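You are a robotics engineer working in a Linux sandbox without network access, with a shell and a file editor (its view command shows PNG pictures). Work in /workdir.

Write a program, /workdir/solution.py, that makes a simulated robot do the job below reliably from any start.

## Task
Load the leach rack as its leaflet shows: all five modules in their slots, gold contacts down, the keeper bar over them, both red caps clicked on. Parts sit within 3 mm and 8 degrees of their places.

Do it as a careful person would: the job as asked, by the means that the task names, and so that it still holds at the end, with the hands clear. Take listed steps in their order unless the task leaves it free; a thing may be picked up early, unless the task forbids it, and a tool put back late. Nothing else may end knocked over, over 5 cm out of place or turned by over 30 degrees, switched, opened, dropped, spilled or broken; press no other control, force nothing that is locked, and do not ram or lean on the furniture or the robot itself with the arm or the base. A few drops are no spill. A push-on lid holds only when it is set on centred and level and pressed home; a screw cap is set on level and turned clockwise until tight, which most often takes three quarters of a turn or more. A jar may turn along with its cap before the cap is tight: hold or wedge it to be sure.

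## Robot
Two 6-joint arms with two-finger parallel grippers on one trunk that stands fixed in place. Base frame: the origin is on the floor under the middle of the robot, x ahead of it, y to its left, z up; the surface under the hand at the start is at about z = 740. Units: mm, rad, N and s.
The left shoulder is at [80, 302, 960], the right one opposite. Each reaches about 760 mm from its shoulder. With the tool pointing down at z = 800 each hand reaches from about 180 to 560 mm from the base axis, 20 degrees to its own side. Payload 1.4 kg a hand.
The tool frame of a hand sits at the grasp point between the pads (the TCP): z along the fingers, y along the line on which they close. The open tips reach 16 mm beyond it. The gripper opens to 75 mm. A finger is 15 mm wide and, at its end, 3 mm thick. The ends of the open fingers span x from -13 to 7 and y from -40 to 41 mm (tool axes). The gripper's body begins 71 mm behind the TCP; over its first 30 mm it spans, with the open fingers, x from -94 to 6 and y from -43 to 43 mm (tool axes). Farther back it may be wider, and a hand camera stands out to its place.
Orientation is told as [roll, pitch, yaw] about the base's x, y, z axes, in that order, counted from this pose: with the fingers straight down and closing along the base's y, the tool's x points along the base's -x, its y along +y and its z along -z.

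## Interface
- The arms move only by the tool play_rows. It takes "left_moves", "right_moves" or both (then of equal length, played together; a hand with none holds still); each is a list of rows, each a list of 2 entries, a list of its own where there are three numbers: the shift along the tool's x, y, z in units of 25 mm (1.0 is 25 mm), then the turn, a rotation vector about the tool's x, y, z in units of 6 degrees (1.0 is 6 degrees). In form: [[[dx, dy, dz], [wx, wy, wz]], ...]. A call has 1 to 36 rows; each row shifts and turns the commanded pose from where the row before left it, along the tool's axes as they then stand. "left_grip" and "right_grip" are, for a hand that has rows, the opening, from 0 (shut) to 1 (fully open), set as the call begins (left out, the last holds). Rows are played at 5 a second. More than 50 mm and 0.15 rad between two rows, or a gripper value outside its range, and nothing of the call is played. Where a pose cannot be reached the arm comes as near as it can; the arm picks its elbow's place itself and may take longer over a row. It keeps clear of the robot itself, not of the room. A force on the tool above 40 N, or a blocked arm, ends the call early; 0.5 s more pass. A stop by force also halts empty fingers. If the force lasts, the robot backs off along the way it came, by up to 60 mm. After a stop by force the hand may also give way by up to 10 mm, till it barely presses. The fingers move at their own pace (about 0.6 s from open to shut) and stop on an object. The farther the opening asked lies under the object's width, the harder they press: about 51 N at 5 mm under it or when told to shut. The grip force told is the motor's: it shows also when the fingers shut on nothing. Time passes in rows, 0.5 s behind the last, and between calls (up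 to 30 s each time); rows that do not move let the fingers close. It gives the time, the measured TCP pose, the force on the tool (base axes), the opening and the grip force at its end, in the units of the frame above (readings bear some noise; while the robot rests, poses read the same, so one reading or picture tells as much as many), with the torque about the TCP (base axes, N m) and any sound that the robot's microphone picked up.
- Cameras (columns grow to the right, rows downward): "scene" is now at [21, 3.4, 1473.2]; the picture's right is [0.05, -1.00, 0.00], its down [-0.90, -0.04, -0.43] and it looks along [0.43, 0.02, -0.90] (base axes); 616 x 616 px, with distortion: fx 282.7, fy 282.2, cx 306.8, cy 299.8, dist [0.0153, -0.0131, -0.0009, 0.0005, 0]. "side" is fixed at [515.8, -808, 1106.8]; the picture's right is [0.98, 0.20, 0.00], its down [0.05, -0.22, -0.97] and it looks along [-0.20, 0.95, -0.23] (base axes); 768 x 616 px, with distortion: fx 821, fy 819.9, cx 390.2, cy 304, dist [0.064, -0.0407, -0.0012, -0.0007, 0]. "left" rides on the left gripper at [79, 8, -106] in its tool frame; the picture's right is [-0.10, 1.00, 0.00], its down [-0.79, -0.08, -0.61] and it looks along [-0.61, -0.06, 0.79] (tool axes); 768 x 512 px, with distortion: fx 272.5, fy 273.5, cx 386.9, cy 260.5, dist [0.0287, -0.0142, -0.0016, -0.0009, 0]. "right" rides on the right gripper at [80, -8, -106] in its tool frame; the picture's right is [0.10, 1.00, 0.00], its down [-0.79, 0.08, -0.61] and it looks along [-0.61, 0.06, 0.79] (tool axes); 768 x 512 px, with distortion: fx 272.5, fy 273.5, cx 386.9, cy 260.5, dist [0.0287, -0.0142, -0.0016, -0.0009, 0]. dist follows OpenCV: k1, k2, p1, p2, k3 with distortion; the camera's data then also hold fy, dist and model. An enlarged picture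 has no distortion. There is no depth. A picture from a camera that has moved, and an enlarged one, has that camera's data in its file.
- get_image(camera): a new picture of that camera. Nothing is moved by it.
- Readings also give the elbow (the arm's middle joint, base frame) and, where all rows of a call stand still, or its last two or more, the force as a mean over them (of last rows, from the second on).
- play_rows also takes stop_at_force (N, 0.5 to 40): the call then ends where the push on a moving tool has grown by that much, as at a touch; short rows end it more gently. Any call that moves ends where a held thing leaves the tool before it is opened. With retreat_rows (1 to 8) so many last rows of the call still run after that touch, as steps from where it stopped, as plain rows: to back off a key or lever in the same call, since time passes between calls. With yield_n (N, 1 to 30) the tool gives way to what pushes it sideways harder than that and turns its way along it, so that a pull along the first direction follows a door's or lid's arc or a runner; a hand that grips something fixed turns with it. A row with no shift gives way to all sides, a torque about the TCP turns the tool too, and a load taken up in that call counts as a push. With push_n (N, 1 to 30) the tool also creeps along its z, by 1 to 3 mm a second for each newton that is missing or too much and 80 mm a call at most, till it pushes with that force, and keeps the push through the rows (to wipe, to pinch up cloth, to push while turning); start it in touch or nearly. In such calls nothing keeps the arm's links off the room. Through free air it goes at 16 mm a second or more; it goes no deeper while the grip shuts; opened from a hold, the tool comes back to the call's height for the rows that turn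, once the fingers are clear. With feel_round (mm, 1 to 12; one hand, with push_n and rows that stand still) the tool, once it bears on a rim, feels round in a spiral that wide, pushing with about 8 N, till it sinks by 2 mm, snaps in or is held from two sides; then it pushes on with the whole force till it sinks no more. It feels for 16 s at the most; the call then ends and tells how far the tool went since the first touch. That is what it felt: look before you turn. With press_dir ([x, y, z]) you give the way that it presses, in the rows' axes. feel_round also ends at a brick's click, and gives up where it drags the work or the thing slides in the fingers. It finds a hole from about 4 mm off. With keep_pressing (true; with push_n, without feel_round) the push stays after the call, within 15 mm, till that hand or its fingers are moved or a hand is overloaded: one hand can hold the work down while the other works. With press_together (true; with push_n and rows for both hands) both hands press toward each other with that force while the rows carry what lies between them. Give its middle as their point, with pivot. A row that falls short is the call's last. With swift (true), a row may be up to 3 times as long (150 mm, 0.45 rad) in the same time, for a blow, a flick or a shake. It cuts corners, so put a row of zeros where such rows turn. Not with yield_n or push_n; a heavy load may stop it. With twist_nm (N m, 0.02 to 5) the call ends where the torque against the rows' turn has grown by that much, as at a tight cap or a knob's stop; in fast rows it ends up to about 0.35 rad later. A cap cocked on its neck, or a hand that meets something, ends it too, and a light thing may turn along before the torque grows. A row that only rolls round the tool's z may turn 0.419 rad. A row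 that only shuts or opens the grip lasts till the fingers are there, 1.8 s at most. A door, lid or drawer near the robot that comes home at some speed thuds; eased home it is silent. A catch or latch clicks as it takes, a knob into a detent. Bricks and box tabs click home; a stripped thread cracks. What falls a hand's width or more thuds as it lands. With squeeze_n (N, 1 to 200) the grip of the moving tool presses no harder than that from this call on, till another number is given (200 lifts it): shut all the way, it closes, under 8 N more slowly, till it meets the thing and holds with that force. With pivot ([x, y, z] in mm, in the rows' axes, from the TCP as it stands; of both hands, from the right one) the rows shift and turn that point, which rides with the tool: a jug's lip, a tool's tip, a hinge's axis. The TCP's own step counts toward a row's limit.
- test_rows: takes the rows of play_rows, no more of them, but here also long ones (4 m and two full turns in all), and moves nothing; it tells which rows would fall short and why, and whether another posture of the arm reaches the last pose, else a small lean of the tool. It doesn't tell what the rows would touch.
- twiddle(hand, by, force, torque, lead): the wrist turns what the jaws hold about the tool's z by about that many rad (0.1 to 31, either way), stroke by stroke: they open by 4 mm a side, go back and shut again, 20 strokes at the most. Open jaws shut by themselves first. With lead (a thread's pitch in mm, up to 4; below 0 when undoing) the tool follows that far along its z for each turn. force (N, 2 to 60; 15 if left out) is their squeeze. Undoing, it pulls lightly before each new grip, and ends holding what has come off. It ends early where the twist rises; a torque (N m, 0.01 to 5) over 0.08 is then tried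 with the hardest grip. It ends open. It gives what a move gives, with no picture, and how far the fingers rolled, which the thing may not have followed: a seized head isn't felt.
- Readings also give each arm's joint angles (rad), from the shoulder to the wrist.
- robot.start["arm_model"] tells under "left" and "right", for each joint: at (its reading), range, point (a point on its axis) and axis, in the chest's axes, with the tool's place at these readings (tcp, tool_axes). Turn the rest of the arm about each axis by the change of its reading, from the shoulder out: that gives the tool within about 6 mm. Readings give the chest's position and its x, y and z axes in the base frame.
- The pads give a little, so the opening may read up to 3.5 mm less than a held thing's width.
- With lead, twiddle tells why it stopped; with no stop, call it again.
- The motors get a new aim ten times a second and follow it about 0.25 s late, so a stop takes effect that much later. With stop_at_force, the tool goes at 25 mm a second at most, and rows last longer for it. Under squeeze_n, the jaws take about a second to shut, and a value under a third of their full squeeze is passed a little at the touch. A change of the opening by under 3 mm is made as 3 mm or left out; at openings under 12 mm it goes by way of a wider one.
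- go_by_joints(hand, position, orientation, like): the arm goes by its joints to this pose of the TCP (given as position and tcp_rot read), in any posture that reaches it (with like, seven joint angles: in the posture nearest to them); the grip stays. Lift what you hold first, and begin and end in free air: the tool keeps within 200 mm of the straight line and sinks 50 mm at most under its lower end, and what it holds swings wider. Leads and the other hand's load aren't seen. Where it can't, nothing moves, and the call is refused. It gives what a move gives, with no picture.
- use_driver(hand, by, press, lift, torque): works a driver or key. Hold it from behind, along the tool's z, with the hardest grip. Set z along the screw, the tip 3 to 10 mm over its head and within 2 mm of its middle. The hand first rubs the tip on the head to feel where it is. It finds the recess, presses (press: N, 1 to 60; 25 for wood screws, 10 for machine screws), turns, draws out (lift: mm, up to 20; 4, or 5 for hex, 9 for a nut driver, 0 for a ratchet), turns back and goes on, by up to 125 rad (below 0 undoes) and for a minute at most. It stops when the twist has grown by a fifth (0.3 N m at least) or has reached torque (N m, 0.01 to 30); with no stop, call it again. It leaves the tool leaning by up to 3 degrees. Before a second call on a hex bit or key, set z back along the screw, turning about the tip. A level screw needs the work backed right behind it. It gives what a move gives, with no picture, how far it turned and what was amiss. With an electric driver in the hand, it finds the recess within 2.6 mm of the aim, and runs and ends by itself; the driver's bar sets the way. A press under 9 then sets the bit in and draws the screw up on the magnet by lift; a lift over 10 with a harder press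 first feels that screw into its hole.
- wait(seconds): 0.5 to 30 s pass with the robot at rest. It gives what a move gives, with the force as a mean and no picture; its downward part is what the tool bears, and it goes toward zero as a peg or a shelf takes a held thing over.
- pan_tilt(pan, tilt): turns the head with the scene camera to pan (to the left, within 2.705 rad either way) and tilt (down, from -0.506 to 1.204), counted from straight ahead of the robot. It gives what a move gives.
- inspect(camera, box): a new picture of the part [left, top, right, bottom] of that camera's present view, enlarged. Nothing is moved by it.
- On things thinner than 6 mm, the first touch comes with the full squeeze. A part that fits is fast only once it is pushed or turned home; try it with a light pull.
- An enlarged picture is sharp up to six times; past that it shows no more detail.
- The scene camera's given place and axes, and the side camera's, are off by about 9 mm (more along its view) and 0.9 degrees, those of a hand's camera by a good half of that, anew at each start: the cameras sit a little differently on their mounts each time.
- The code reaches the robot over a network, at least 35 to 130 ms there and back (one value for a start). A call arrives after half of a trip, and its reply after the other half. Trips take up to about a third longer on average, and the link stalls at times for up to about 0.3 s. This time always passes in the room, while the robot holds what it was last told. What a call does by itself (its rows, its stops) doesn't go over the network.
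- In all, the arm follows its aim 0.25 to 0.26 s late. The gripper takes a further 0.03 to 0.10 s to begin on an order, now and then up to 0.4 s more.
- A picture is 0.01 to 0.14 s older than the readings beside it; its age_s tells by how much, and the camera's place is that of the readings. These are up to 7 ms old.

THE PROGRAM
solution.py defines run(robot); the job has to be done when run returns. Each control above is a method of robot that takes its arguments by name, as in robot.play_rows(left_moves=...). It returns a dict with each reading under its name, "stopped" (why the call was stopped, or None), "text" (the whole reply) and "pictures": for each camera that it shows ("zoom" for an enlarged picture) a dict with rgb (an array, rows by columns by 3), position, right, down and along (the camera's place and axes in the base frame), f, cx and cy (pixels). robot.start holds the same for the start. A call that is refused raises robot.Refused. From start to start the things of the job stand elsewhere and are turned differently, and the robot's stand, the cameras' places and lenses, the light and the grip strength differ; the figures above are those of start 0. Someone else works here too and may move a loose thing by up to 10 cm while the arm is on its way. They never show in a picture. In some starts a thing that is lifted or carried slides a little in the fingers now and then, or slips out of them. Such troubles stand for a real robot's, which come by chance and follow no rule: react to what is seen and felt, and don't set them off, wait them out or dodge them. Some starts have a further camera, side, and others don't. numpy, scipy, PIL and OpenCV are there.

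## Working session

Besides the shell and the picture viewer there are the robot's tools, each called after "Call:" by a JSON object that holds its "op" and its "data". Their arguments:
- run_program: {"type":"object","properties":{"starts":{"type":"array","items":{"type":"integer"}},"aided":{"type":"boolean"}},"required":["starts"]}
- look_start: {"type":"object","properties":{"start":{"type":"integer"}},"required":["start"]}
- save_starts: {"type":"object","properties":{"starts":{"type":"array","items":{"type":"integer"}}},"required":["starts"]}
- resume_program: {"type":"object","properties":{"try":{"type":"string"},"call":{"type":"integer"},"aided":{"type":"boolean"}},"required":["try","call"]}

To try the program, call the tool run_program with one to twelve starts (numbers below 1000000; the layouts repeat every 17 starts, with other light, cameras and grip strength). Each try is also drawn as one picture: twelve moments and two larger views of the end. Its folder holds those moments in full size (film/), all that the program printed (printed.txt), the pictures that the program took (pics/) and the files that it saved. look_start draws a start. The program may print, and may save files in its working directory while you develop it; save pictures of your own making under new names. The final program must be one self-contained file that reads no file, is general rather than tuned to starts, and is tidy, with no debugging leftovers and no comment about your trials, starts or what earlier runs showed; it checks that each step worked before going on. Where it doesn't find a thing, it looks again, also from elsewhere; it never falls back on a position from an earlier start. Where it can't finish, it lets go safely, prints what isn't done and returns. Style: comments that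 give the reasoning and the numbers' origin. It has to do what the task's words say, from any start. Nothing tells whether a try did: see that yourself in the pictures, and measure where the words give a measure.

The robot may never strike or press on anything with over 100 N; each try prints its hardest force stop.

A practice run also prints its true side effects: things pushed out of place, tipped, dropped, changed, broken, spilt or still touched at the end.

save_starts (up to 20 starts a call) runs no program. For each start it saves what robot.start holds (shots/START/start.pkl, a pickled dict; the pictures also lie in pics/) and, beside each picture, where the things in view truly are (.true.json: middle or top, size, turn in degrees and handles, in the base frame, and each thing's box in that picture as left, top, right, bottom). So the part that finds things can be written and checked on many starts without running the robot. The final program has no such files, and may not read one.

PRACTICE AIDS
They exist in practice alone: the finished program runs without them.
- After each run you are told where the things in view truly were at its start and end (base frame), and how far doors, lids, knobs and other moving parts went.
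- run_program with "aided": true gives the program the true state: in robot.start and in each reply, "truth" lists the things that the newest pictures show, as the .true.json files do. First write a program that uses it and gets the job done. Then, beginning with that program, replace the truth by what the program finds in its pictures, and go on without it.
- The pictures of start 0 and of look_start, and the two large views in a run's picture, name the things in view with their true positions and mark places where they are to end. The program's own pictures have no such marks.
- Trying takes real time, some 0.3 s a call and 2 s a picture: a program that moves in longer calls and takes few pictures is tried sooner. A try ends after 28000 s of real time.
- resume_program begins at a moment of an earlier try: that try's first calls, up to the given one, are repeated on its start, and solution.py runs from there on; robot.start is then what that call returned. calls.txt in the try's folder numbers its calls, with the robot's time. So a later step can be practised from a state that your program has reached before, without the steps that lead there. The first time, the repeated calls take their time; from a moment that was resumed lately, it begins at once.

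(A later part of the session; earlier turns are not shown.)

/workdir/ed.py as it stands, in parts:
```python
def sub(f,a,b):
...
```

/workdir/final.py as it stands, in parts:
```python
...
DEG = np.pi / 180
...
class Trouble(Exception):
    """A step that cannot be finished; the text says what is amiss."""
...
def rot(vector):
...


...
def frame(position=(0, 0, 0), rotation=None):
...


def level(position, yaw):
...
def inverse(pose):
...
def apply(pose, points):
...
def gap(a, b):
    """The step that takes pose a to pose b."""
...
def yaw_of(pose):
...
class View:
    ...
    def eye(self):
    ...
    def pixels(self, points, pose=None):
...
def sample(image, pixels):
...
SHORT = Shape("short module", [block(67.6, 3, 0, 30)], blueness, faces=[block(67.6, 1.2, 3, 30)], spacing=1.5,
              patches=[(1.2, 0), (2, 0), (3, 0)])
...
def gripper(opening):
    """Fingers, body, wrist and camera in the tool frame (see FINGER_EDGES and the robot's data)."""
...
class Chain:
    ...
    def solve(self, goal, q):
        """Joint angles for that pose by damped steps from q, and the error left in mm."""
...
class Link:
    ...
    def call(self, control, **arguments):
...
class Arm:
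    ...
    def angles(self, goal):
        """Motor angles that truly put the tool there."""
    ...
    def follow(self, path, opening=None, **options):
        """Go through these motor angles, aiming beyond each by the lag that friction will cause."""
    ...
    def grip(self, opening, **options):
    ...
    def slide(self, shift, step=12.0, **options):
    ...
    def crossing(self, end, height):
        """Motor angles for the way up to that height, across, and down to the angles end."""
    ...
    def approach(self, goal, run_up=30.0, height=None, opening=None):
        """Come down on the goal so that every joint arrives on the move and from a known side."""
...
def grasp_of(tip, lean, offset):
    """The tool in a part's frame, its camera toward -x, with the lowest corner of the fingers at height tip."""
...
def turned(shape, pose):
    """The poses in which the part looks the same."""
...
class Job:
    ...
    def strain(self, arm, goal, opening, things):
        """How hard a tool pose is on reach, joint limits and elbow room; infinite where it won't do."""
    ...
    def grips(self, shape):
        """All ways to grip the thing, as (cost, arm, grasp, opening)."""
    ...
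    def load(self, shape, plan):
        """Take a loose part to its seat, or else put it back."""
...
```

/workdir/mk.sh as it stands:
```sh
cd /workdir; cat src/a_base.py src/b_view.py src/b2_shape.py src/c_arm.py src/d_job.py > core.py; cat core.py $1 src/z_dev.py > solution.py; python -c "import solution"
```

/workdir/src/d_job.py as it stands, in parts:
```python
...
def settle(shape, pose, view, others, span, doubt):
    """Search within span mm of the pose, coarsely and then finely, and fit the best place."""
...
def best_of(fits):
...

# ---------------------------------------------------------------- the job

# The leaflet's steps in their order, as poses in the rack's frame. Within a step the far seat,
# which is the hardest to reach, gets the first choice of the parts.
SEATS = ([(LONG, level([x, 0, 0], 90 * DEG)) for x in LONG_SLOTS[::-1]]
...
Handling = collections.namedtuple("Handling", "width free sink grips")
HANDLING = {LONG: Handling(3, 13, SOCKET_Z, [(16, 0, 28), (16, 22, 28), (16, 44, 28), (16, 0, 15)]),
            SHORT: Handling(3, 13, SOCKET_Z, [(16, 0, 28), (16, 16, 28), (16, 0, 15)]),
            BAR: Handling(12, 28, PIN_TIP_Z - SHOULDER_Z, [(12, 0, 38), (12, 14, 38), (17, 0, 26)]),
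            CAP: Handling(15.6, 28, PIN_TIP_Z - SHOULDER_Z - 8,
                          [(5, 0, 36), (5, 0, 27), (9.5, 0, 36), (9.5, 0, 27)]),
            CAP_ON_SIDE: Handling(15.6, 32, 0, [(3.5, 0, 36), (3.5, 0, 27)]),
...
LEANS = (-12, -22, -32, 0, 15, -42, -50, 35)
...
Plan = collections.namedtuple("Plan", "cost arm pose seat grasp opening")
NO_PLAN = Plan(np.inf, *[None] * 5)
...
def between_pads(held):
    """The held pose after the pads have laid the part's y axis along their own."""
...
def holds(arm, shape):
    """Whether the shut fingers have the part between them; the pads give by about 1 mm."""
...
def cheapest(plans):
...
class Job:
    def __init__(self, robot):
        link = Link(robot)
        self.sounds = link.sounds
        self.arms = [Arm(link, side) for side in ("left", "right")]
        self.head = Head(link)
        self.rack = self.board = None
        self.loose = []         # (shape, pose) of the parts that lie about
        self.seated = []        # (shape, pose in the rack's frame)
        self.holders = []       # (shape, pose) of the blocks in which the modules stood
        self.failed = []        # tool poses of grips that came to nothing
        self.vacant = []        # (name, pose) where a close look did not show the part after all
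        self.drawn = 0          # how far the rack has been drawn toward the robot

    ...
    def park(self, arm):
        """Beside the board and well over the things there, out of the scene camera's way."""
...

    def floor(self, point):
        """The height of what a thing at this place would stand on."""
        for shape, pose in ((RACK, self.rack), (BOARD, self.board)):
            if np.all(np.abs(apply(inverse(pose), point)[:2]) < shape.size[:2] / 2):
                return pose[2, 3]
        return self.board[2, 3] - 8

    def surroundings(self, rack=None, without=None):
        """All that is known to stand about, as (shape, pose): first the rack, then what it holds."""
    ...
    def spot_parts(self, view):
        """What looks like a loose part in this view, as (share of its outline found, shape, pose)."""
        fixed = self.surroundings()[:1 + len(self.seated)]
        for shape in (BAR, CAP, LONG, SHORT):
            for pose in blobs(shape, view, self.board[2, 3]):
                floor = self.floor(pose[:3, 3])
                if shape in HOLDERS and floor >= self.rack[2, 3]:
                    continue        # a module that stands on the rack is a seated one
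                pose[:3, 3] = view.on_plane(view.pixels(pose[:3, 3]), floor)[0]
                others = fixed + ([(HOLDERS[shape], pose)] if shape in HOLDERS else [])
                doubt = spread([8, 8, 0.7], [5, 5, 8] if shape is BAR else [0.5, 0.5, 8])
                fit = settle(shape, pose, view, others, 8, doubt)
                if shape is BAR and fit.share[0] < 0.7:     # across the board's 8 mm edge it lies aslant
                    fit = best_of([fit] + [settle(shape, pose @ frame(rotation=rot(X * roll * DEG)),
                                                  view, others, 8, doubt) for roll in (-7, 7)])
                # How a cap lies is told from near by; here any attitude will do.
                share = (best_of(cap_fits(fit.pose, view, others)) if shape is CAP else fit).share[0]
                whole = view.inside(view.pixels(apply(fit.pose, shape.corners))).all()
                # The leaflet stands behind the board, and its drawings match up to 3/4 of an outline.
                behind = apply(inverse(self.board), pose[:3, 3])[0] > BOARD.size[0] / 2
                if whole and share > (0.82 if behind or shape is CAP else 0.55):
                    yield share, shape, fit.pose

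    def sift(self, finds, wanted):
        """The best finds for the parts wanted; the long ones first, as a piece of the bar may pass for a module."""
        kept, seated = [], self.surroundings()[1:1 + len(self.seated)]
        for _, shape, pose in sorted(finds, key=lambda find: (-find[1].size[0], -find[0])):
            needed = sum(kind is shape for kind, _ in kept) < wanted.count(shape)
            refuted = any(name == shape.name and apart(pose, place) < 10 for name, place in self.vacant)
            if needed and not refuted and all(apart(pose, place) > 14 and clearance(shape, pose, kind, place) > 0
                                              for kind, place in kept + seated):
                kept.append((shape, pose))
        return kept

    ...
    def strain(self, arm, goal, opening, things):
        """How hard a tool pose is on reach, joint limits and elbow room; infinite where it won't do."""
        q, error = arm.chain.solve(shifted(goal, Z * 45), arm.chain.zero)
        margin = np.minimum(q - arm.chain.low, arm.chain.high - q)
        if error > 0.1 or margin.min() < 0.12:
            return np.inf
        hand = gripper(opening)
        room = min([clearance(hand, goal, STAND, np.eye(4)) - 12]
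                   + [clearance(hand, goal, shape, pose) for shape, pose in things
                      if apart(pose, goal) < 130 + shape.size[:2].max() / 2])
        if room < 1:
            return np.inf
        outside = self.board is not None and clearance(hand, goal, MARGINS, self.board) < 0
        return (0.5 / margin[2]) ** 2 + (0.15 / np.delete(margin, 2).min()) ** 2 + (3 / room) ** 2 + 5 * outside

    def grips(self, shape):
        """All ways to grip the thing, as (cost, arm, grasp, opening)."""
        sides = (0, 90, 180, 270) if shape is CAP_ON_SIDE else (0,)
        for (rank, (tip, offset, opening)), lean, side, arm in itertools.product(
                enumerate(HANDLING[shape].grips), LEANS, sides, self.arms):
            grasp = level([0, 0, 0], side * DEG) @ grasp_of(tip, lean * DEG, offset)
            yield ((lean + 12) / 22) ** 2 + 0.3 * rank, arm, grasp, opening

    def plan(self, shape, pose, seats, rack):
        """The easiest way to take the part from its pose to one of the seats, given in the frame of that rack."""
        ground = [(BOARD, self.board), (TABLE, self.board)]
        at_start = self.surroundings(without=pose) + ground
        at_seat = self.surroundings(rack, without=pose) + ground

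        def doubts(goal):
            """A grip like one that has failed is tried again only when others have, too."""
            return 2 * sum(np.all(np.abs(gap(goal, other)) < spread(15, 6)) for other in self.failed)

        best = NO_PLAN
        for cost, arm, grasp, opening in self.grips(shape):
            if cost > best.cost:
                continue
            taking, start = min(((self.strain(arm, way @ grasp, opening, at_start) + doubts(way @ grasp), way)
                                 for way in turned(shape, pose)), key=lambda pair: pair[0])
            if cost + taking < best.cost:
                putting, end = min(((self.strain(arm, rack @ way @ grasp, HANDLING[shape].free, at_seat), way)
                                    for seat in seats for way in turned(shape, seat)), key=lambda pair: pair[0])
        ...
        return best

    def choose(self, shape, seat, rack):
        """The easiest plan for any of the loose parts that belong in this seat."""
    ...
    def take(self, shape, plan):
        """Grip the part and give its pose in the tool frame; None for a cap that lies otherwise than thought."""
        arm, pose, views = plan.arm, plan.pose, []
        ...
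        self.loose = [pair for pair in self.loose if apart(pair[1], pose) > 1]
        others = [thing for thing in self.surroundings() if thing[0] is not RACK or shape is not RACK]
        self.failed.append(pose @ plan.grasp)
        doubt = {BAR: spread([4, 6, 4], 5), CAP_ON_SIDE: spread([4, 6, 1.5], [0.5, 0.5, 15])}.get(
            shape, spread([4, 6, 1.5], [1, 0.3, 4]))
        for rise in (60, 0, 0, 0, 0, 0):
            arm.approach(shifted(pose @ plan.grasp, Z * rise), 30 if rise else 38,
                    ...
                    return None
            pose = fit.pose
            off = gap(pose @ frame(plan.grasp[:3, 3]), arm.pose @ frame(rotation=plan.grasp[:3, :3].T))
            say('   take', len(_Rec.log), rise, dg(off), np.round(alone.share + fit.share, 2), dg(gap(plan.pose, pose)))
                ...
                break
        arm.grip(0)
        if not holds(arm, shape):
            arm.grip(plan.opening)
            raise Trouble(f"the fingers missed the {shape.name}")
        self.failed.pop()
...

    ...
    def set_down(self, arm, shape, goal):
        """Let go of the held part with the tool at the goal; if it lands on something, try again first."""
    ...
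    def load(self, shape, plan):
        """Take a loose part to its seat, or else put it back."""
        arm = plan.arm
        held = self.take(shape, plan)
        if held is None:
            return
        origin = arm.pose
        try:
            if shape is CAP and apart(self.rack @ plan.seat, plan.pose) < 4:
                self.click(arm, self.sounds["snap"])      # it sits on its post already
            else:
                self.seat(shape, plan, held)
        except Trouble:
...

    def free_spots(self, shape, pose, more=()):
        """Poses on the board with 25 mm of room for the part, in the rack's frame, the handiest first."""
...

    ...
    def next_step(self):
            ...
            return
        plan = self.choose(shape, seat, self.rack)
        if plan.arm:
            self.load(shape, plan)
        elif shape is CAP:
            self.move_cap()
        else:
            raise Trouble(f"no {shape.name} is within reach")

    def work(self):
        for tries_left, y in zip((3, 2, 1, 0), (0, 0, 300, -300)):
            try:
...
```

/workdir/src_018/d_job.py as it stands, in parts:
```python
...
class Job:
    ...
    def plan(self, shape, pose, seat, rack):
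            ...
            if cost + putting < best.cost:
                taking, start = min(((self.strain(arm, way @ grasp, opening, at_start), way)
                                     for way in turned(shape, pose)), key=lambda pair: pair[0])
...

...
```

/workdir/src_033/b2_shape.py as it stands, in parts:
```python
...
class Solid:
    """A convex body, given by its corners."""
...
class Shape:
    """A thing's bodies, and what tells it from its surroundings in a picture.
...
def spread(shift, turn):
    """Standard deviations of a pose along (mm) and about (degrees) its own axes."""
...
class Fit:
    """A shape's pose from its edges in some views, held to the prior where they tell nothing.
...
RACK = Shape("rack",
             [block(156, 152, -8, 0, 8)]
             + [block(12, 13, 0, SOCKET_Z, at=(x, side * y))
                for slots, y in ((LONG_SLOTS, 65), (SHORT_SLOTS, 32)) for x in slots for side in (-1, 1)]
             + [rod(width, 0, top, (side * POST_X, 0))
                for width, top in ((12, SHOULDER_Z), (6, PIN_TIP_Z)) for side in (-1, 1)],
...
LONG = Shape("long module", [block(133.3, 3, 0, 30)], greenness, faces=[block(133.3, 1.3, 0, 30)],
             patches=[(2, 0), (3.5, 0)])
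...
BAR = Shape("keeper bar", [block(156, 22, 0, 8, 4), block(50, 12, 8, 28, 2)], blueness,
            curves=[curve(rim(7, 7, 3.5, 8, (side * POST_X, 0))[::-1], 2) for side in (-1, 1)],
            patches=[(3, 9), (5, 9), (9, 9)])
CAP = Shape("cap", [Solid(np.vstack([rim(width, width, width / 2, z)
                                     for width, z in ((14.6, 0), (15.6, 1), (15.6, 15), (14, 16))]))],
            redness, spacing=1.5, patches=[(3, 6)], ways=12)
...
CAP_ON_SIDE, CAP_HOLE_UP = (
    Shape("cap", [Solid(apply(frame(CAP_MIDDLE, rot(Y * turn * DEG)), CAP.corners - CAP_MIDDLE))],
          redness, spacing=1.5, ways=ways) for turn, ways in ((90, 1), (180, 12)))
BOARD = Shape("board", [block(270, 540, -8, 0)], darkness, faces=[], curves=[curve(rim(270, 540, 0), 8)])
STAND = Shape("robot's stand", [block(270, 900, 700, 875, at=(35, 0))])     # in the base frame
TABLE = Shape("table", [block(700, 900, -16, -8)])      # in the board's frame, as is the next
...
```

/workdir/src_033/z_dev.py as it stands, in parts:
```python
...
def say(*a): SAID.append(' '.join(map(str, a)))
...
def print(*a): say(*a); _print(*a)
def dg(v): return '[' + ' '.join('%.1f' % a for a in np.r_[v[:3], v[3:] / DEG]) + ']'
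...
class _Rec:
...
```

View /workdir/v/a.png

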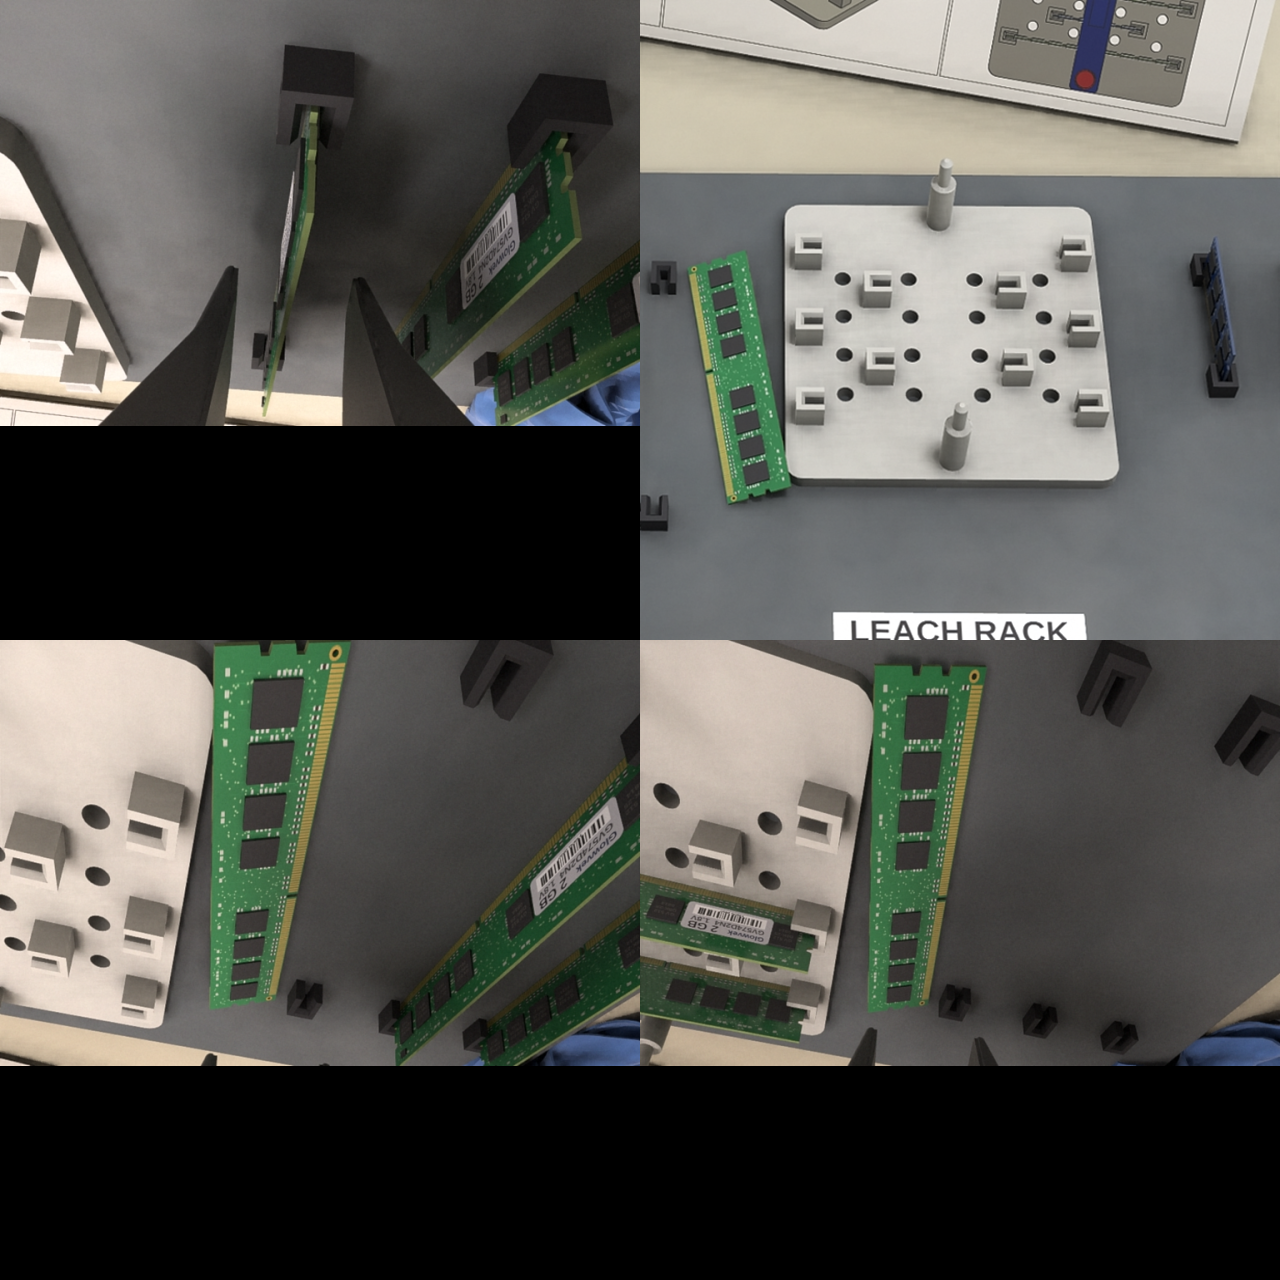

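```bash
cd /workdir && cat src/b_view.py | sed -n 1,90p; python - <<'E'
import pickle,numpy as np
st=pickle.load(open('shots/0/start.pkl','rb'))
m=st['arm_model']['left']
for k in ('at','range','point','axis'): print(k,np.round(m[k],2).tolist())
print(m['tcp'])
E
```

```text
# ---------------------------------------------------------------- pictures

def given_pose(picture):
    axes = np.array([picture["right"], picture["down"], picture["along"]]).T
    return frame(picture["position"], Rotation.from_matrix(axes).as_matrix())


class View:
    """A picture with its lens, the best known pose of its camera, and the hand that is in the way."""

    def __init__(self, picture, pose, hiding=()):
        self.hiding = list(hiding)
        self.rgb = picture["rgb"].astype(np.float32)
        self.size = np.array(self.rgb.shape[1::-1])
        self.focal = np.array([picture["f"], picture.get("fy", picture["f"])], float)
        self.centre = np.array([picture["cx"], picture["cy"]], float)
        self.dist = np.array(picture.get("dist", np.zeros(5)), float)
        self.pose = pose
        self.tints = {}

    def tinted(self, tint):
        if tint not in self.tints:
            self.tints[tint] = tint(cv2.GaussianBlur(self.rgb, (0, 0), 0.8)).astype(np.float32)
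        return self.tints[tint]

    @property
    def eye(self):
        return self.pose[:3, 3]

    def pixels(self, points, pose=None):
        pose = self.pose if pose is None else pose
        local = (np.asarray(points, float) - pose[:3, 3]) @ pose[:3, :3]
        depth = np.maximum(local[..., 2], 1.0)
        x, y = local[..., 0] / depth, local[..., 1] / depth
        k1, k2, p1, p2, k3 = self.dist
        r = np.minimum(x * x + y * y, 3.5)      # the lens model holds only inside the picture
        radial = 1 + r * (k1 + r * (k2 + r * k3))
        bent = np.stack([x * radial + 2 * p1 * x * y + p2 * (r + 2 * x * x),
                         y * radial + 2 * p2 * x * y + p1 * (r + 2 * y * y)], -1)
        return bent * self.focal + self.centre

    def on_plane(self, pixels, z):
        """Where the rays through these pixels reach height z."""
        lens = np.array([[self.focal[0], 0, self.centre[0]], [0, self.focal[1], self.centre[1]], [0, 0, 1]])
        flat = cv2.undistortPoints(np.asarray(pixels, float).reshape(-1, 1, 2), lens, self.dist)[:, 0]
        rays = np.c_[flat, np.ones(len(flat))] @ self.pose[:3, :3].T
        return self.eye + rays * ((z - self.eye[2]) / np.minimum(rays[:, 2], -1e-3))[:, None]

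    def inside(self, pixels, margin=2):
        return np.all((pixels > margin) & (pixels < self.size - 1 - margin), axis=-1)

    def scale(self, points):
        """Pixels to a millimetre at these points."""
        return self.focal[0] / np.maximum((np.asarray(points) - self.eye) @ self.pose[:3, 2], 1.0)

    def normals(self, points, directions, pose=None):
        """Pixels of points on edges, and the edges' normals in the picture."""
        pixels = self.pixels(points, pose)
        along = unit(self.pixels(points + 0.1 * directions, pose) - pixels + 1e-12)
        return pixels, np.c_[along[:, 1], -along[:, 0]]


def sample(image, pixels):
    flat = pixels.reshape(-1, 2).astype(np.float32)
    padded = np.vstack([flat, np.zeros((1000 - len(flat) % 1000, 2), np.float32)])     # remap wants a grid
    values = cv2.remap(image, padded.reshape(-1, 1000, 2), None, cv2.INTER_LINEAR,
                       borderMode=cv2.BORDER_REPLICATE)
    return values.reshape((-1,) + image.shape[2:])[:len(flat)].reshape(pixels.shape[:-1] + image.shape[2:])


def steepest_rise(image, pixels, normals, reach):
    """Along each normal, the place where the image rises most, and by how much in a pixel."""
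    steps = np.arange(-reach - 0.5, reach + 0.51, 0.5)
    profile = sample(image, pixels[:, None] + normals[:, None] * steps[:, None])
    rise = profile[:, 2:] - profile[:, :-2]
    best = np.clip(rise.argmax(1), 1, rise.shape[1] - 2)
    before, peak, after = (rise[np.arange(len(rise)), best + k] for k in (-1, 0, 1))
    between = np.clip(0.5 * (before - after) / np.minimum(before - 2 * peak + after, -1e-6), -1, 1)
    return pixels + normals * (steps[1:-1][best] + 0.5 * between)[:, None], peak


# ---------------------------------------------------------------- hand camera against its fingers

# The hand cameras as designed (tool frame); the true mounts differ by some millimetres.
MOUNTS = {"left": frame([79.66, 7.98, -106.26], rot([-0.4968, -0.5475, 1.60134])),
          "right": frame([79.47, -7.68, -106.93], rot([-0.53363, -0.4838, 1.41516]))}

# Edges of the fingers that the hand camera sees, measured in its pictures: both ends as
# (x, distance from the pad's face, z), the finger that has the edge (0 both, 1 the plain one,
at [-0.08, 0.06, 0.0, 1.83, 1.25, 1.56, -0.09]
range [[-2.58, 3.02], [-1.54, 2.06], [0.0, 0.0], [0.03, 3.05], [-1.54, 1.54], [0.03, 3.11], [-2.06, 2.06]]
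point [[60.0, 300.0, -40.9], [79.9, 301.6, 0.0], [79.9, 301.6, 0.0], [94.5, 302.8, 263.6], [345.2, 323.4, 244.7], [385.0, 326.7, 170.9], [345.9, 323.3, 135.4]]
axis [[0.0, 0.0, -1.0], [-0.08, 1.0, 0.0], [0.0, 0.0, 0.0], [-0.08, 1.0, 0.0], [-0.08, 1.0, 0.0], [1.0, 0.08, 0.01], [-0.01, 0.01, 1.0]]
[302.7, 322.9, 4.1]
```

```bash
cd /workdir && cp -r src src_036 && cat > t39.py <<'E'
import sys,pickle,time,numpy as np
from final import *
st=pickle.load(open('shots/0/start.pkl','rb'))
class R: start=st
J=Job(R);J.rack=level([470,0,756],0);J.board=level([440,0,748],0)
UP=frame([0,-15,1.5],rot(-X*90*DEG))
A,B=J.arms
np.set_printoptions(linewidth=200,precision=1,suppress=True)
for z in (840,880):
 for x,y in [(340,0),(400,0),(460,0),(400,-80),(400,80),(460,80)]:
  for side in (0,180):
    row=[]
    for yaw in range(0,360,30):
        stand=level([x,y,z],yaw*DEG)
        g=level([0,0,0],side*DEG)@grasp_of(0,-22*DEG,20)
        goal=stand@inverse(UP)@g
        c=J.strain(A,goal,30,[])
        if c<9:
            hand=[(gripper(44),goal)]
            b=min((cost+J.strain(B,w@gr,op,hand),round(np.arcsin(gr[0,2])/DEG),gr[0,3].round()) for cost,arm,gr,op in J.grips(SHORT) if arm is B and gr[0,2]>-.1 for w in turned(SHORT,stand))
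            row.append('%d:%.1f/%.1f(%d,%d)'%(yaw,c,*b))
    print(z,x,y,side,*row,flush=True)
E
time timeout 550 python t39.py
```

```text
840 340 0 0
840 340 0 180
840 400 0 0
840 400 0 180
840 460 0 0 300:0.8/inf(0,-19)
840 460 0 180 270:1.5/inf(0,-19)
840 400 -80 0
840 400 -80 180 150:0.5/inf(0,-19)
840 400 80 0
840 400 80 180
840 460 80 0
840 460 80 180
880 340 0 0
880 340 0 180 150:1.7/6.4(0,-19)
880 400 0 0
880 400 0 180
880 460 0 0 210:1.2/1.1(22,-20) 300:0.5/inf(0,-19)
880 460 0 180 180:1.0/inf(0,-19) 270:1.5/inf(0,-19)
880 400 -80 0
880 400 -80 180 150:0.5/inf(0,-19) 180:1.7/inf(0,-19)
880 400 80 0
880 400 80 180
880 460 80 0 210:2.0/1.7(32,-20) 300:2.0/inf(0,-19)
880 460 80 180 180:1.5/inf(0,-19)
real	0m4.068s
user	0m3.990s
sys	0m0.131s
```

```bash
cd /workdir && cat > t39.py <<'E'
import sys,pickle,time,numpy as np
from final import *
st=pickle.load(open('shots/0/start.pkl','rb'))
class R: start=st
J=Job(R);J.rack=level([470,0,756],0);J.board=level([440,0,748],0)
A,B=J.arms
np.set_printoptions(linewidth=200,precision=2,suppress=True)
print(A.chain.low,A.chain.high)
for z in (860,920):
 for x,y in [(380,0),(440,0),(500,0),(440,-80)]:
  az=np.arctan2(y-300,x-60)
  for d in (-50,-25,0,25,50):
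    out=[]
    for roll in (90,-90):
        h=az+d*DEG
        zt=np.array([np.cos(h),np.sin(h),0]);xt=Z
        Rm=np.array([xt,np.cross(zt,xt),zt]).T@rot(Z*roll*DEG)
        q,e=A.chain.solve(frame([x,y,z],Rm),A.chain.zero)
        q2,e2=A.chain.solve(frame([x,y,z],Rm),np.array([-az,0.3,2.4,-1,1.57,0]))
        out.append('%5.1f %5.1f %s'%(e,e2,q2))
    print(z,x,y,d,*out)
E
time timeout 550 python t39.py
```

```text
[-2.58 -1.54  0.2  -1.54  0.03 -2.06] [3.02 2.06 3.05 1.54 3.11 2.06]
860 380 0 -50   0.0   0.0 [ 0.35  1.01  2.05 -1.49  0.3   1.57] 103.0  62.6 [ 0.43  0.94  2.43 -1.54  0.37 -1.6 ]
860 380 0 -25  60.8  56.3 [ 0.41  0.95  2.38 -1.54  0.78  1.57] 151.2 144.6 [ 0.7   0.91  2.66 -1.54  1.16 -1.52]
860 380 0 0 132.9 121.7 [ 0.57  0.92  2.6  -1.54  1.35  1.54] 126.5 121.7 [ 0.94  0.92  2.6  -1.54  1.79 -1.54]
860 380 0 25 119.4 144.7 [ 0.81  0.91  2.66 -1.54  1.98  1.52]  68.9  56.3 [ 1.1   0.95  2.38 -1.54  2.36 -1.57]
860 380 0 50  65.4  62.7 [ 1.08  0.94  2.43 -1.54  2.77  1.6 ]   0.0   0.0 [ 1.16  1.01  2.05 -1.49  2.85 -1.57]
860 440 0 -50   0.0   0.0 [ 0.31  1.08  1.84 -1.35  0.34  1.57]  25.3  25.4 [ 0.39  0.97  2.23 -1.54  0.42 -1.57]
860 440 0 -25  14.5  14.5 [ 0.36  0.98  2.18 -1.54  0.83  1.57] 123.0  82.2 [ 0.57  0.94  2.44 -1.54  1.03 -1.57]
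860 440 0 0  75.5  76.6 [ 0.52  0.95  2.41 -1.54  1.4   1.57] 102.2  76.6 [ 0.82  0.95  2.41 -1.54  1.74 -1.57]
860 440 0 25 101.8  82.4 [ 0.77  0.94  2.44 -1.54  2.11  1.57]  14.5  14.5 [ 0.97  0.98  2.18 -1.54  2.31 -1.57]
860 440 0 50  25.6  25.5 [ 0.95  0.97  2.23 -1.54  2.72  1.57]   0.0   0.0 [ 1.03  1.08  1.84 -1.35  2.81 -1.57]
860 500 0 -50   0.0   0.0 [ 0.27  1.17  1.59 -1.18  0.37  1.57]   0.0   0.0 [ 0.35  1.02  2.01 -1.47  0.45 -1.57]
860 500 0 -25   0.0   0.0 [ 0.33  1.04  1.96 -1.43  0.87  1.57]  22.4  22.4 [ 0.51  0.98  2.2  -1.54  1.05 -1.57]
860 500 0 0  17.2  17.2 [ 0.48  0.98  2.18 -1.54  1.45  1.57]  17.2  17.2 [ 0.72  0.98  2.18 -1.54  1.69 -1.57]
860 500 0 25  22.5  22.5 [ 0.68  0.98  2.2  -1.54  2.09  1.57]   0.0   0.0 [ 0.87  1.04  1.96 -1.43  2.28 -1.57]
860 500 0 50   0.0   0.0 [ 0.85  1.02  2.01 -1.47  2.69  1.57]   0.0   0.0 [ 0.93  1.17  1.59 -1.18  2.77 -1.57]
860 440 -80 -50   0.0   0.0 [ 0.46  1.18  1.56 -1.16  0.37  1.57] 127.2   0.0 [ 0.54  1.03  1.99 -1.45  0.45 -1.57]
860 440 -80 -25   0.0   0.0 [ 0.52  1.05  1.94 -1.41  0.87  1.57]  16.9  16.9 [ 0.7   0.98  2.18 -1.54  1.05 -1.57]
860 440 -80 0  11.8  11.8 [ 0.67  0.99  2.16 -1.54  1.45  1.57]  11.8  11.8 [ 0.9   0.99  2.16 -1.54  1.69 -1.57]
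860 440 -80 25  17.0  17.0 [ 0.87  0.98  2.18 -1.54  2.09  1.57]   0.0   0.0 [ 1.05  1.04  1.94 -1.41  2.27 -1.57]
860 440 -80 50   0.0   0.0 [ 1.03  1.03  1.99 -1.45  2.69  1.57]   0.0   0.0 [ 1.11  1.18  1.56 -1.16  2.77 -1.57]
920 380 0 -50   0.0   0.0 [ 0.35  0.8   2.11 -1.34  0.3   1.57] 103.3  14.2 [ 0.43  0.67  2.49 -1.54  0.38 -1.57]
920 380 0 -25   4.7   4.7 [ 0.41  0.69  2.44 -1.54  0.79  1.57]  99.0  62.6 [ 0.64  0.63  2.68 -1.54  1.02 -1.57]
920 380 0 0  57.3  56.4 [ 0.59  0.64  2.66 -1.54  1.41  1.57]  73.5  56.3 [ 0.91  0.64  2.66 -1.54  1.73 -1.57]
920 380 0 25  75.6  62.8 [ 0.87  0.63  2.68 -1.54  2.12  1.57]   4.7   4.7 [ 1.1   0.69  2.44 -1.54  2.35 -1.57]
920 380 0 50  14.4  14.4 [ 1.07  0.67  2.49 -1.54  2.76  1.57]   0.0   0.0 [ 1.16  0.8   2.11 -1.34  2.85 -1.57]
920 440 0 -50   0.0   0.0 [ 0.31  0.88  1.9  -1.21  0.34  1.57]   0.0   0.0 [ 0.39  0.73  2.3  -1.46  0.42 -1.57]
920 440 0 -25   0.0   0.0 [ 0.36  0.75  2.25 -1.42  0.83  1.57]  14.9  14.9 [ 0.57  0.68  2.48 -1.54  1.04 -1.57]
920 440 0 0  10.3  10.3 [ 0.53  0.68  2.46 -1.54  1.43  1.57]  10.2  10.3 [ 0.81  0.68  2.46 -1.54  1.71 -1.57]
920 440 0 25  15.0  15.0 [ 0.76  0.68  2.48 -1.54  2.1   1.57]   0.0   0.0 [ 0.97  0.75  2.25 -1.42  2.31 -1.57]
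920 440 0 50   0.0   0.0 [ 0.95  0.73  2.3  -1.46  2.72  1.57]   0.0   0.0 [ 1.03  0.88  1.9  -1.21  2.81 -1.57]
920 500 0 -50   0.0   0.0 [ 0.27  0.99  1.65 -1.07  0.37  1.57]   0.0   0.0 [ 0.35  0.81  2.08 -1.32  0.45 -1.57]
920 500 0 -25   0.0   0.0 [ 0.33  0.83  2.03 -1.29  0.87  1.57]   0.0   0.0 [ 0.51  0.74  2.27 -1.44  1.05 -1.57]
920 500 0 0   0.0   0.0 [ 0.48  0.75  2.25 -1.42  1.45  1.57]   0.0   0.0 [ 0.72  0.75  2.25 -1.42  1.69 -1.57]
920 500 0 25   0.0   0.0 [ 0.68  0.74  2.27 -1.44  2.09  1.57]   0.0   0.0 [ 0.87  0.83  2.03 -1.29  2.28 -1.57]
920 500 0 50   0.0   0.0 [ 0.85  0.81  2.08 -1.32  2.69  1.57]   0.0   0.0 [ 0.93  0.99  1.65 -1.07  2.77 -1.57]
920 440 -80 -50   0.0   0.0 [ 0.46  1.    1.62 -1.05  0.37  1.57] 151.4   0.0 [ 0.54  0.82  2.06 -1.3   0.45 -1.57]
920 440 -80 -25   0.0   0.0 [ 0.52  0.84  2.   -1.27  0.87  1.57]   0.0   0.0 [ 0.7   0.75  2.24 -1.42  1.05 -1.57]
920 440 -80 0   0.0   0.0 [ 0.67  0.76  2.22 -1.41  1.45  1.57]   0.0   0.0 [ 0.9   0.76  2.22 -1.41  1.69 -1.57]
920 440 -80 25   0.0   0.0 [ 0.87  0.75  2.24 -1.42  2.09  1.57]   0.0   0.0 [ 1.05  0.84  2.   -1.27  2.27 -1.57]
920 440 -80 50   0.0   0.0 [ 1.03  0.82  2.06 -1.3   2.69  1.57]   0.0   0.0 [ 1.11  1.    1.62 -1.05  2.77 -1.57]
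real	0m1.497s
user	0m1.553s
sys	0m0.108s
```

```bash
cd /workdir && cat > t39.py <<'E'
import sys,pickle,time,numpy as np
from final import *
st=pickle.load(open('shots/0/start.pkl','rb'))
class R: start=st
J=Job(R);J.rack=level([470,0,756],0);J.board=level([440,0,748],0)
UP=frame([0,-15,1.5],rot(-X*90*DEG))
A,B=J.arms
for x,y,z in [(400,0,870),(440,0,870),(440,0,900),(400,-50,870)]:
 for tilt in (15,30):
  for side,off in [(0,20),(0,-20),(180,20),(180,-20)]:
    row=[]
    for yaw in range(0,360,20):
        stand=level([x,y,z],yaw*DEG)@frame(rotation=rot(-X*tilt*DEG))
        g=level([0,0,0],side*DEG)@grasp_of(0,-22*DEG,off)
        goal=stand@inverse(UP)@g
        c=J.strain(A,goal,30,[])
        if c<4:
            hand=[(gripper(44),goal)]
            b=min((cost+J.strain(B,w@gr,op,hand),round(np.arcsin(gr[0,2])/DEG),gr[0,3].round()) for cost,arm,gr,op in J.grips(SHORT) if arm is B and gr[0,2]>-.1 for w in turned(SHORT,stand))
            row.append('%d:%.1f/%.1f(%d)'%(yaw,c,*b[:2]) if b[0]<9 else '%d:x'%yaw)
    print(x,y,z,'tilt',tilt,side,off,'|',*row,flush=True)
E
time timeout 550 python t39.py
```

```text
400 0 870 tilt 15 0 20 | 220:1.2/0.8(22) 240:1.7/1.0(22) 260:1.3/1.6(32) 280:0.7/3.5(42) 300:x 320:x
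400 0 870 tilt 15 0 -20 | 220:x 240:x 260:x 280:x 300:x 320:x
400 0 870 tilt 15 180 20 | 140:0.7/1.0(12) 160:x 180:x 200:x 220:x 240:x
400 0 870 tilt 15 180 -20 | 140:0.7/0.9(22) 160:0.3/0.9(22) 180:0.5/0.9(22) 200:0.9/0.9(22) 220:1.5/0.9(22) 240:1.3/1.1(22)
400 0 870 tilt 30 0 20 | 220:0.8/0.8(22) 240:0.8/1.4(22) 260:0.7/2.7(42) 280:x 300:x 320:x
400 0 870 tilt 30 0 -20 | 220:x 240:x 260:x 280:x 300:x 320:x
400 0 870 tilt 30 180 20 | 140:0.3/1.0(12) 160:x 180:x 200:x 220:x 240:x
400 0 870 tilt 30 180 -20 | 140:0.3/1.0(22) 160:0.2/0.9(22) 180:0.3/0.9(22) 200:0.5/0.9(22) 220:0.7/0.9(22) 240:0.8/1.5(32)
440 0 870 tilt 15 0 20 | 220:0.8/0.9(22) 240:1.0/1.4(22) 260:0.9/2.1(32) 280:x 300:x 320:x
440 0 870 tilt 15 0 -20 | 220:x 240:x 260:x 280:x 300:x 320:x
440 0 870 tilt 15 180 20 | 140:0.8/1.2(12) 160:x 180:x 200:x 220:x 240:x
440 0 870 tilt 15 180 -20 | 140:1.3/1.0(22) 160:0.3/0.9(22) 180:0.3/0.9(22) 200:0.6/0.9(22) 220:0.9/1.0(22) 240:0.9/1.5(22)
440 0 870 tilt 30 0 20 | 220:0.8/1.0(22) 240:0.6/1.7(32) 260:0.5/3.8(50) 280:x 300:x 320:x
440 0 870 tilt 30 0 -20 | 220:x 240:x 260:x 280:x 300:x 320:x
440 0 870 tilt 30 180 20 | 140:0.4/1.1(12) 160:x 180:x 200:x 220:x 240:x
440 0 870 tilt 30 180 -20 | 140:0.7/0.9(22) 160:0.2/0.9(22) 180:0.2/0.9(22) 200:0.4/0.9(22) 220:0.5/1.1(22) 240:0.6/1.7(32)
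440 0 900 tilt 15 0 20 | 220:0.7/1.1(22) 240:0.9/1.6(32) 260:0.8/2.7(42) 280:x 300:x 320:x
440 0 900 tilt 15 0 -20 | 220:x 240:x 260:x 280:x 300:x 320:x
440 0 900 tilt 15 180 20 | 140:0.9/1.3(12) 160:x 180:x 200:x 220:x 240:x
440 0 900 tilt 15 180 -20 | 140:1.7/1.1(22) 160:0.3/1.0(22) 180:0.3/1.0(22) 200:0.5/1.0(22) 220:0.8/1.2(22) 240:0.8/1.6(32)
440 0 900 tilt 30 0 20 | 220:0.8/1.1(22) 240:0.5/2.0(32) 260:0.4/4.0(50) 280:x 300:x 320:x
440 0 900 tilt 30 0 -20 | 220:x 240:x 260:x 280:x 300:x 320:x
440 0 900 tilt 30 180 20 | 140:0.4/1.1(12) 160:x 180:x 200:x 220:x 240:x
440 0 900 tilt 30 180 -20 | 140:1.1/0.9(22) 160:0.2/0.9(22) 180:0.2/0.9(22) 200:0.3/0.9(22) 220:0.4/1.2(22) 240:0.5/2.0(32)
400 -50 870 tilt 15 0 20 | 220:0.8/0.8(22) 240:0.9/0.9(22) 260:0.7/1.5(32) 280:0.4/4.2(50) 300:x
400 -50 870 tilt 15 0 -20 | 200:x 220:x 240:x 260:x 280:x 300:x
400 -50 870 tilt 15 180 20 | 140:0.6/1.3(12) 160:x 180:x 200:x 220:x 240:x
400 -50 870 tilt 15 180 -20 | 140:0.6/0.9(22) 160:0.3/0.9(22) 180:0.4/0.9(22) 200:0.7/0.9(22) 220:0.9/0.9(22) 240:0.8/1.0(22)
400 -50 870 tilt 30 0 20 | 220:0.6/0.8(22) 240:0.5/1.4(22) 260:0.4/2.8(42) 280:x 300:x 320:x
400 -50 870 tilt 30 0 -20 | 220:x 240:x 260:x 280:x 300:x
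400 -50 870 tilt 30 180 20 | 140:0.3/1.5(12) 160:x 180:x 200:x 220:x 240:x
400 -50 870 tilt 30 180 -20 | 140:0.4/1.0(22) 160:0.2/1.0(22) 180:0.3/0.9(22) 200:0.4/0.9(22) 220:0.5/0.9(22) 240:0.8/1.5(22)
real	0m33.392s
user	0m33.195s
sys	0m0.349s
```

```bash
cd /workdir && python - <<'E'
from ed import sub
sub('b2_shape.py','''BOARD = Shape("board",''','''# A module that has fallen flat, its contacts toward -y. UPRIGHT is its usual frame within this one.
UPRIGHT = frame([0, -15, 1.5], rot(-X * 90 * DEG))
LONG_FLAT, SHORT_FLAT = (
    Shape(module.name, [Solid(apply(UPRIGHT, module.corners))], module.tint, spacing=module.spacing,
          faces=[Solid(apply(UPRIGHT, module.faces[0].corners))], patches=module.patches, ways=1)
    for module in (LONG, SHORT))
FALLEN = {LONG_FLAT: LONG, SHORT_FLAT: SHORT}
BOARD = Shape("board",''')
sub('d_job.py','''

# ---------------------------------------------------------------- the job
''','''

def fallen_fit(shape, pose, view, others):
    """A fallen module near this pose. It may rest aslant on something, and its gold edge tells which way it lies."""
    def gold(fit):
        edge = apply(fit.pose @ UPRIGHT, np.linspace(-0.4, 0.4, 40)[:, None] * shape.size[0] * X + Z * 1.7)
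        colour = sample(view.rgb, view.pixels(edge))
        return np.mean(colour[:, 0] - colour[:, 2])

    doubt = spread([8, 8, 6], [15, 6, 8])
    best = best_of(settle(shape, pose @ frame(rotation=rot(X * roll * DEG)), view, others, 8, doubt)
                   for roll in (0, -25, 25))
    return max(best, Fit(shape, best.pose @ level([0, 0, 0], np.pi), doubt, [view], others), key=gold)


# ---------------------------------------------------------------- the job
''')
sub('d_job.py','''            BAR: Handling(12, 28,''','''            LONG_FLAT: Handling(30, 44, 9, [(6, offset, 40) for offset in (0, -20, 20, -45, 45)]),
            SHORT_FLAT: Handling(30, 44, 9, [(6, offset, 40) for offset in (-20, 20)]),
            BAR: Handling(12, 28,''')
sub('d_job.py','''        self.drawn = 0          # how far''','''        self.busy = {}          # the hand, as (shape, pose), of an arm that holds a part out to the other
        self.drawn = 0          # how far''')
sub('d_job.py','''        for shape in (BAR, CAP, LONG, SHORT):
            for pose''','''        for shape in (BAR, CAP, LONG, SHORT, *FALLEN):
            for pose''')
sub('d_job.py','''                fit = settle(shape, pose, view, others, 8, doubt)
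''','''                fit = (fallen_fit(shape, pose, view, others) if shape in FALLEN
                       else settle(shape, pose, view, others, 8, doubt))
''')
sub('d_job.py','''                if whole and share > (0.82 if behind or shape is CAP else 0.55):
''','''                if shape.name != CAP.name: say('      spot', len(_Rec.log), shape.name, shape in FALLEN, round(share, 2), dg(gap(np.eye(4), fit.pose)))
                share -= 0.1 * (shape in FALLEN)        # from the side, a standing module looks much like a flat one
                if whole and share > (0.82 if behind or shape is CAP else 0.55):
''')
sub('d_job.py','''sum(kind is shape for kind, _ in kept) < wanted.count(shape)''','''sum(kind.name == shape.name for kind, _ in kept) < wanted.count(FALLEN.get(shape, shape))''')
sub('d_job.py','''        return (0.5 / margin[2]) ** 2 + (0.15 / np.delete(margin, 2).min()) ** 2 + (3 / room) ** 2 + 5 * outside
''','''        # A grip like one that has failed is tried again only when others have, too.
        failures = sum(np.all(np.abs(gap(goal, other)) < spread(15, 6)) for other in self.failed)
        return ((0.5 / margin[2]) ** 2 + (0.15 / np.delete(margin, 2).min()) ** 2 + (3 / room) ** 2
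                + 5 * outside + 2 * failures)
''')
sub('d_job.py','''        sides = (0, 90, 180, 270) if shape is CAP_ON_SIDE else (0,)
        for (rank, (tip, offset, opening)), lean, side, arm in itertools.product(
                enumerate(HANDLING[shape].grips), LEANS, sides, self.arms):
''','''        sides = (0, 90, 180, 270) if shape is CAP_ON_SIDE else (0, 180) if shape in FALLEN else (0,)
        for (rank, (tip, offset, opening)), lean, side, arm in itertools.product(
                enumerate(HANDLING[shape].grips), LEANS, sides, [arm for arm in self.arms if arm not in self.busy]):
''')
sub('d_job.py','''        ground = [(BOARD, self.board), (TABLE, self.board)]
        at_start = self.surroundings(without=pose) + ground
        at_seat = self.surroundings(rack, without=pose) + ground

        def doubts(goal):
            """A grip like one that has failed is tried again only when others have, too."""
            return 2 * sum(np.all(np.abs(gap(goal, other)) < spread(15, 6)) for other in self.failed)

        best = NO_PLAN
''','''        at_start = [*self.surroundings(without=pose), *self.ground, *self.busy.values()]
        at_seat = [*self.surroundings(rack, without=pose), *self.ground]
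        best = NO_PLAN
''')
sub('d_job.py','''opening, at_start) + doubts(way @ grasp), way)''','''opening, at_start), way)''')
sub('d_job.py','''    def floor(self, point):
''','''    @property
    def ground(self):
        return (BOARD, self.board), (TABLE, self.board)

    def floor(self, point):
''')
sub('d_job.py','''        """Grip the part and give its pose in the tool frame; None for a cap that lies otherwise than thought."""''','''        """Grip the part and give its pose in the tool frame; None for one that lies otherwise than thought."""''')
sub('d_job.py','''        others = [thing for thing in self.surroundings() if thing[0] is not RACK or shape is not RACK]
''','''        others = [thing for thing in [*self.surroundings(), *self.busy.values()]
                  if thing[0] is not RACK or shape is not RACK]
''')
sub('d_job.py','''            shape, spread([4, 6, 1.5], [1, 0.3, 4]))
''','''            shape, spread([4, 6, 4], 4) if shape in FALLEN or self.busy else spread([4, 6, 1.5], [1, 0.3, 4]))
''')
sub('d_job.py','''            pose = fit.pose
            off = gap(pose @ frame''','''            if rise and shape in FALLEN:
                near = fallen_fit(shape, fit.pose, views[0], others)
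                say('   near', np.round(near.share, 2), dg(gap(pose, near.pose)))
                if near.share[0] > 0.6 and np.any(np.abs(gap(pose, near.pose)) > spread(8, 6)):
                    self.failed.pop()
                    self.loose.append((shape, near.pose))
                    return None
            pose = fit.pose
            off = gap(pose @ frame''')
sub('d_job.py','''        arm.grip(0)
        if not holds(arm, shape):
''','''        if shape in FALLEN:     # it is 3 mm thick, so the fingertips have to bear on what it lies on
            arm.slide(-pose[:3, 2] * HANDLING[shape].sink, step=3)
            say('   sunk', dg(gap(pose @ plan.grasp, arm.pose)), arm.reply[arm.side + '_contact_force'])
        arm.grip(0)
        if shape in FALLEN or self.busy: say('   opening', arm.opening)
        if not holds(arm, shape):
''')
sub('d_job.py','''        arm = plan.arm
        held = self.take(shape, plan)
        if held is None:
            return
        origin = arm.pose
        try:
''','''        held = self.take(shape, plan)
        if held is not None:
            self.deliver(shape, plan, held, plan.arm.pose)

    def deliver(self, shape, plan, held, origin):
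        """Seat the held part, or else let it go with the tool at the origin."""
        arm = plan.arm
        try:
''')
sub('d_job.py','''    def free_spots(self,''','''    def plan_handover(self, shape, pose, seat):
        """For a fallen module: the plan to hold it up, with the seat in the base frame, that lets the other hand seat it."""
        # Midway between the arms and 15 degrees short of upright, neither wrist comes to its limit.
        stands = [level([410, 0, self.travel_height + 10], yaw * DEG) @ frame(rotation=rot(-X * 15 * DEG))
                  for yaw in range(0, 360, 20)]
        things, best = [*self.surroundings(without=pose), *self.ground], NO_PLAN
        picks = [Plan(cost + self.strain(arm, pose @ grasp, opening, things), arm, pose, None, grasp, opening)
                 for cost, arm, grasp, opening in self.grips(shape)]
        for pick in sorted(picks, key=lambda pick: pick.cost)[:24]:
            for stand in stands:
                goal = stand @ inverse(UPRIGHT) @ pick.grasp
                cost = pick.cost + self.strain(pick.arm, goal, pick.opening, things)
                if cost + 2 < best.cost:    # the other hand's part costs 1 at the least; a gain under 1 is not sought
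                    self.busy = {pick.arm: (gripper(HANDLING[shape].free), goal)}
                    cost += self.plan(FALLEN[shape], stand, [seat], self.rack).cost
                    best, self.busy = cheapest([best, pick._replace(cost=cost, seat=goal)]), {}
        return best

    def hand_over(self, shape, plan, seat):
        """Pinch a fallen module by its edges and turn it up; the other hand takes it by its faces and seats it."""
        giver, module = plan.arm, FALLEN[shape]
        held = self.take(shape, plan)
        if held is None:
            return
        origin = giver.pose
        try:
            giver.approach(plan.seat, height=self.travel_height + 25)
            if not holds(giver, shape):
                raise Trouble(f"the {shape.name} has slipped out of the fingers")
            self.busy = {giver: (gripper(HANDLING[shape].free), giver.pose)}
            second = self.plan(module, giver.pose @ between_pads(held) @ UPRIGHT, [seat], self.rack)
            if second.arm is None:
                raise Trouble(f"the other hand does not reach the {shape.name}")
            held = self.take(module, second)
        except Trouble:
            self.park(next(arm for arm in self.arms if arm is not giver))
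            if holds(giver, shape):
                self.failed.append(origin)
                self.set_down(giver, shape, origin)
            raise
        finally:
            self.busy = {}
        giver.grip(HANDLING[shape].free)
        giver.slide(-giver.pose[:3, 2] * 50)
        self.park(giver)
        back = [way @ inverse(held) for way in turned(module, level(plan.pose[:3, 3], yaw_of(plan.pose)))]
        self.deliver(module, second, held, min(back, key=lambda goal: self.strain(second.arm, goal, 13, [])))

    def free_spots(self,''')
sub('d_job.py','''        plan = self.choose(shape, seat, self.rack)
        if plan.arm:
            self.load(shape, plan)
''','''        plan = self.choose(shape, seat, self.rack)
        for kind, pose in self.loose:
            # A fallen module waits till its standing neighbours are gone, unless it lies on the rack.
            if FALLEN.get(kind) is shape and (plan.arm is None or self.floor(pose[:3, 3]) > self.board[2, 3]):
                first = self.plan_handover(kind, pose, seat)
                if first.arm:
                    return self.hand_over(kind, first, seat)
        if plan.arm:
            self.load(shape, plan)
''')
E
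cat > e_drop.py <<'E'

import time as _time
_seat = Job.seat
DROPS = {}
def _seat2(self, shape, plan, held):
    st = self.head.link.robot.start
    rng = DROPS.setdefault('rng', np.random.default_rng(int(abs(st['left_position'][0] * 10 + st['right_position'][1] * 1000))))
    todo = DROPS.setdefault('todo', WHICH(rng))
    if len(self.seated) in todo:
        todo.remove(len(self.seated))
        arm = plan.arm
        path = arm.crossing(arm.angles(self.rack @ plan.seat @ frame(Z * 64) @ inverse(held)), self.travel_height)
        n = int(rng.integers(2, min(len(path) - 1, 10)))
        arm.follow(path[:n])
        arm.follow(path[n:n + 3], opening=HANDLING[shape].width + 8)
        r = self.head.link.call('get_image', camera='scene')
        say('DROP', len(_Rec.log), shape.name, n, len(path))
        arm.grip(0)
        raise Trouble('dropped')
    return _seat(self, shape, plan, held)
Job.seat = _seat2
_ph = Job.plan_handover
def _ph2(self, shape, pose, seat):
    t = _time.process_time(); p = _ph(self, shape, pose, seat)
    say('plan_handover', round(_time.process_time() - t), 's', round(p.cost, 1), dg(gap(np.eye(4), pose)))
    return p
Job.plan_handover = _ph2
_ns = Job.next_step
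def _ns2(self):
    if len(self.seated) >= STOP_AT: raise SystemError('enough')
    _ns(self)
Job.next_step = _ns2
WHICH = lambda rng: [int(rng.integers(0, 3)), int(rng.integers(3, 5))]
STOP_AT = 5
E
sh mk.sh e_drop.py; grep -n "Sr\|def " ck.py | head
```

```text
(no output)
```

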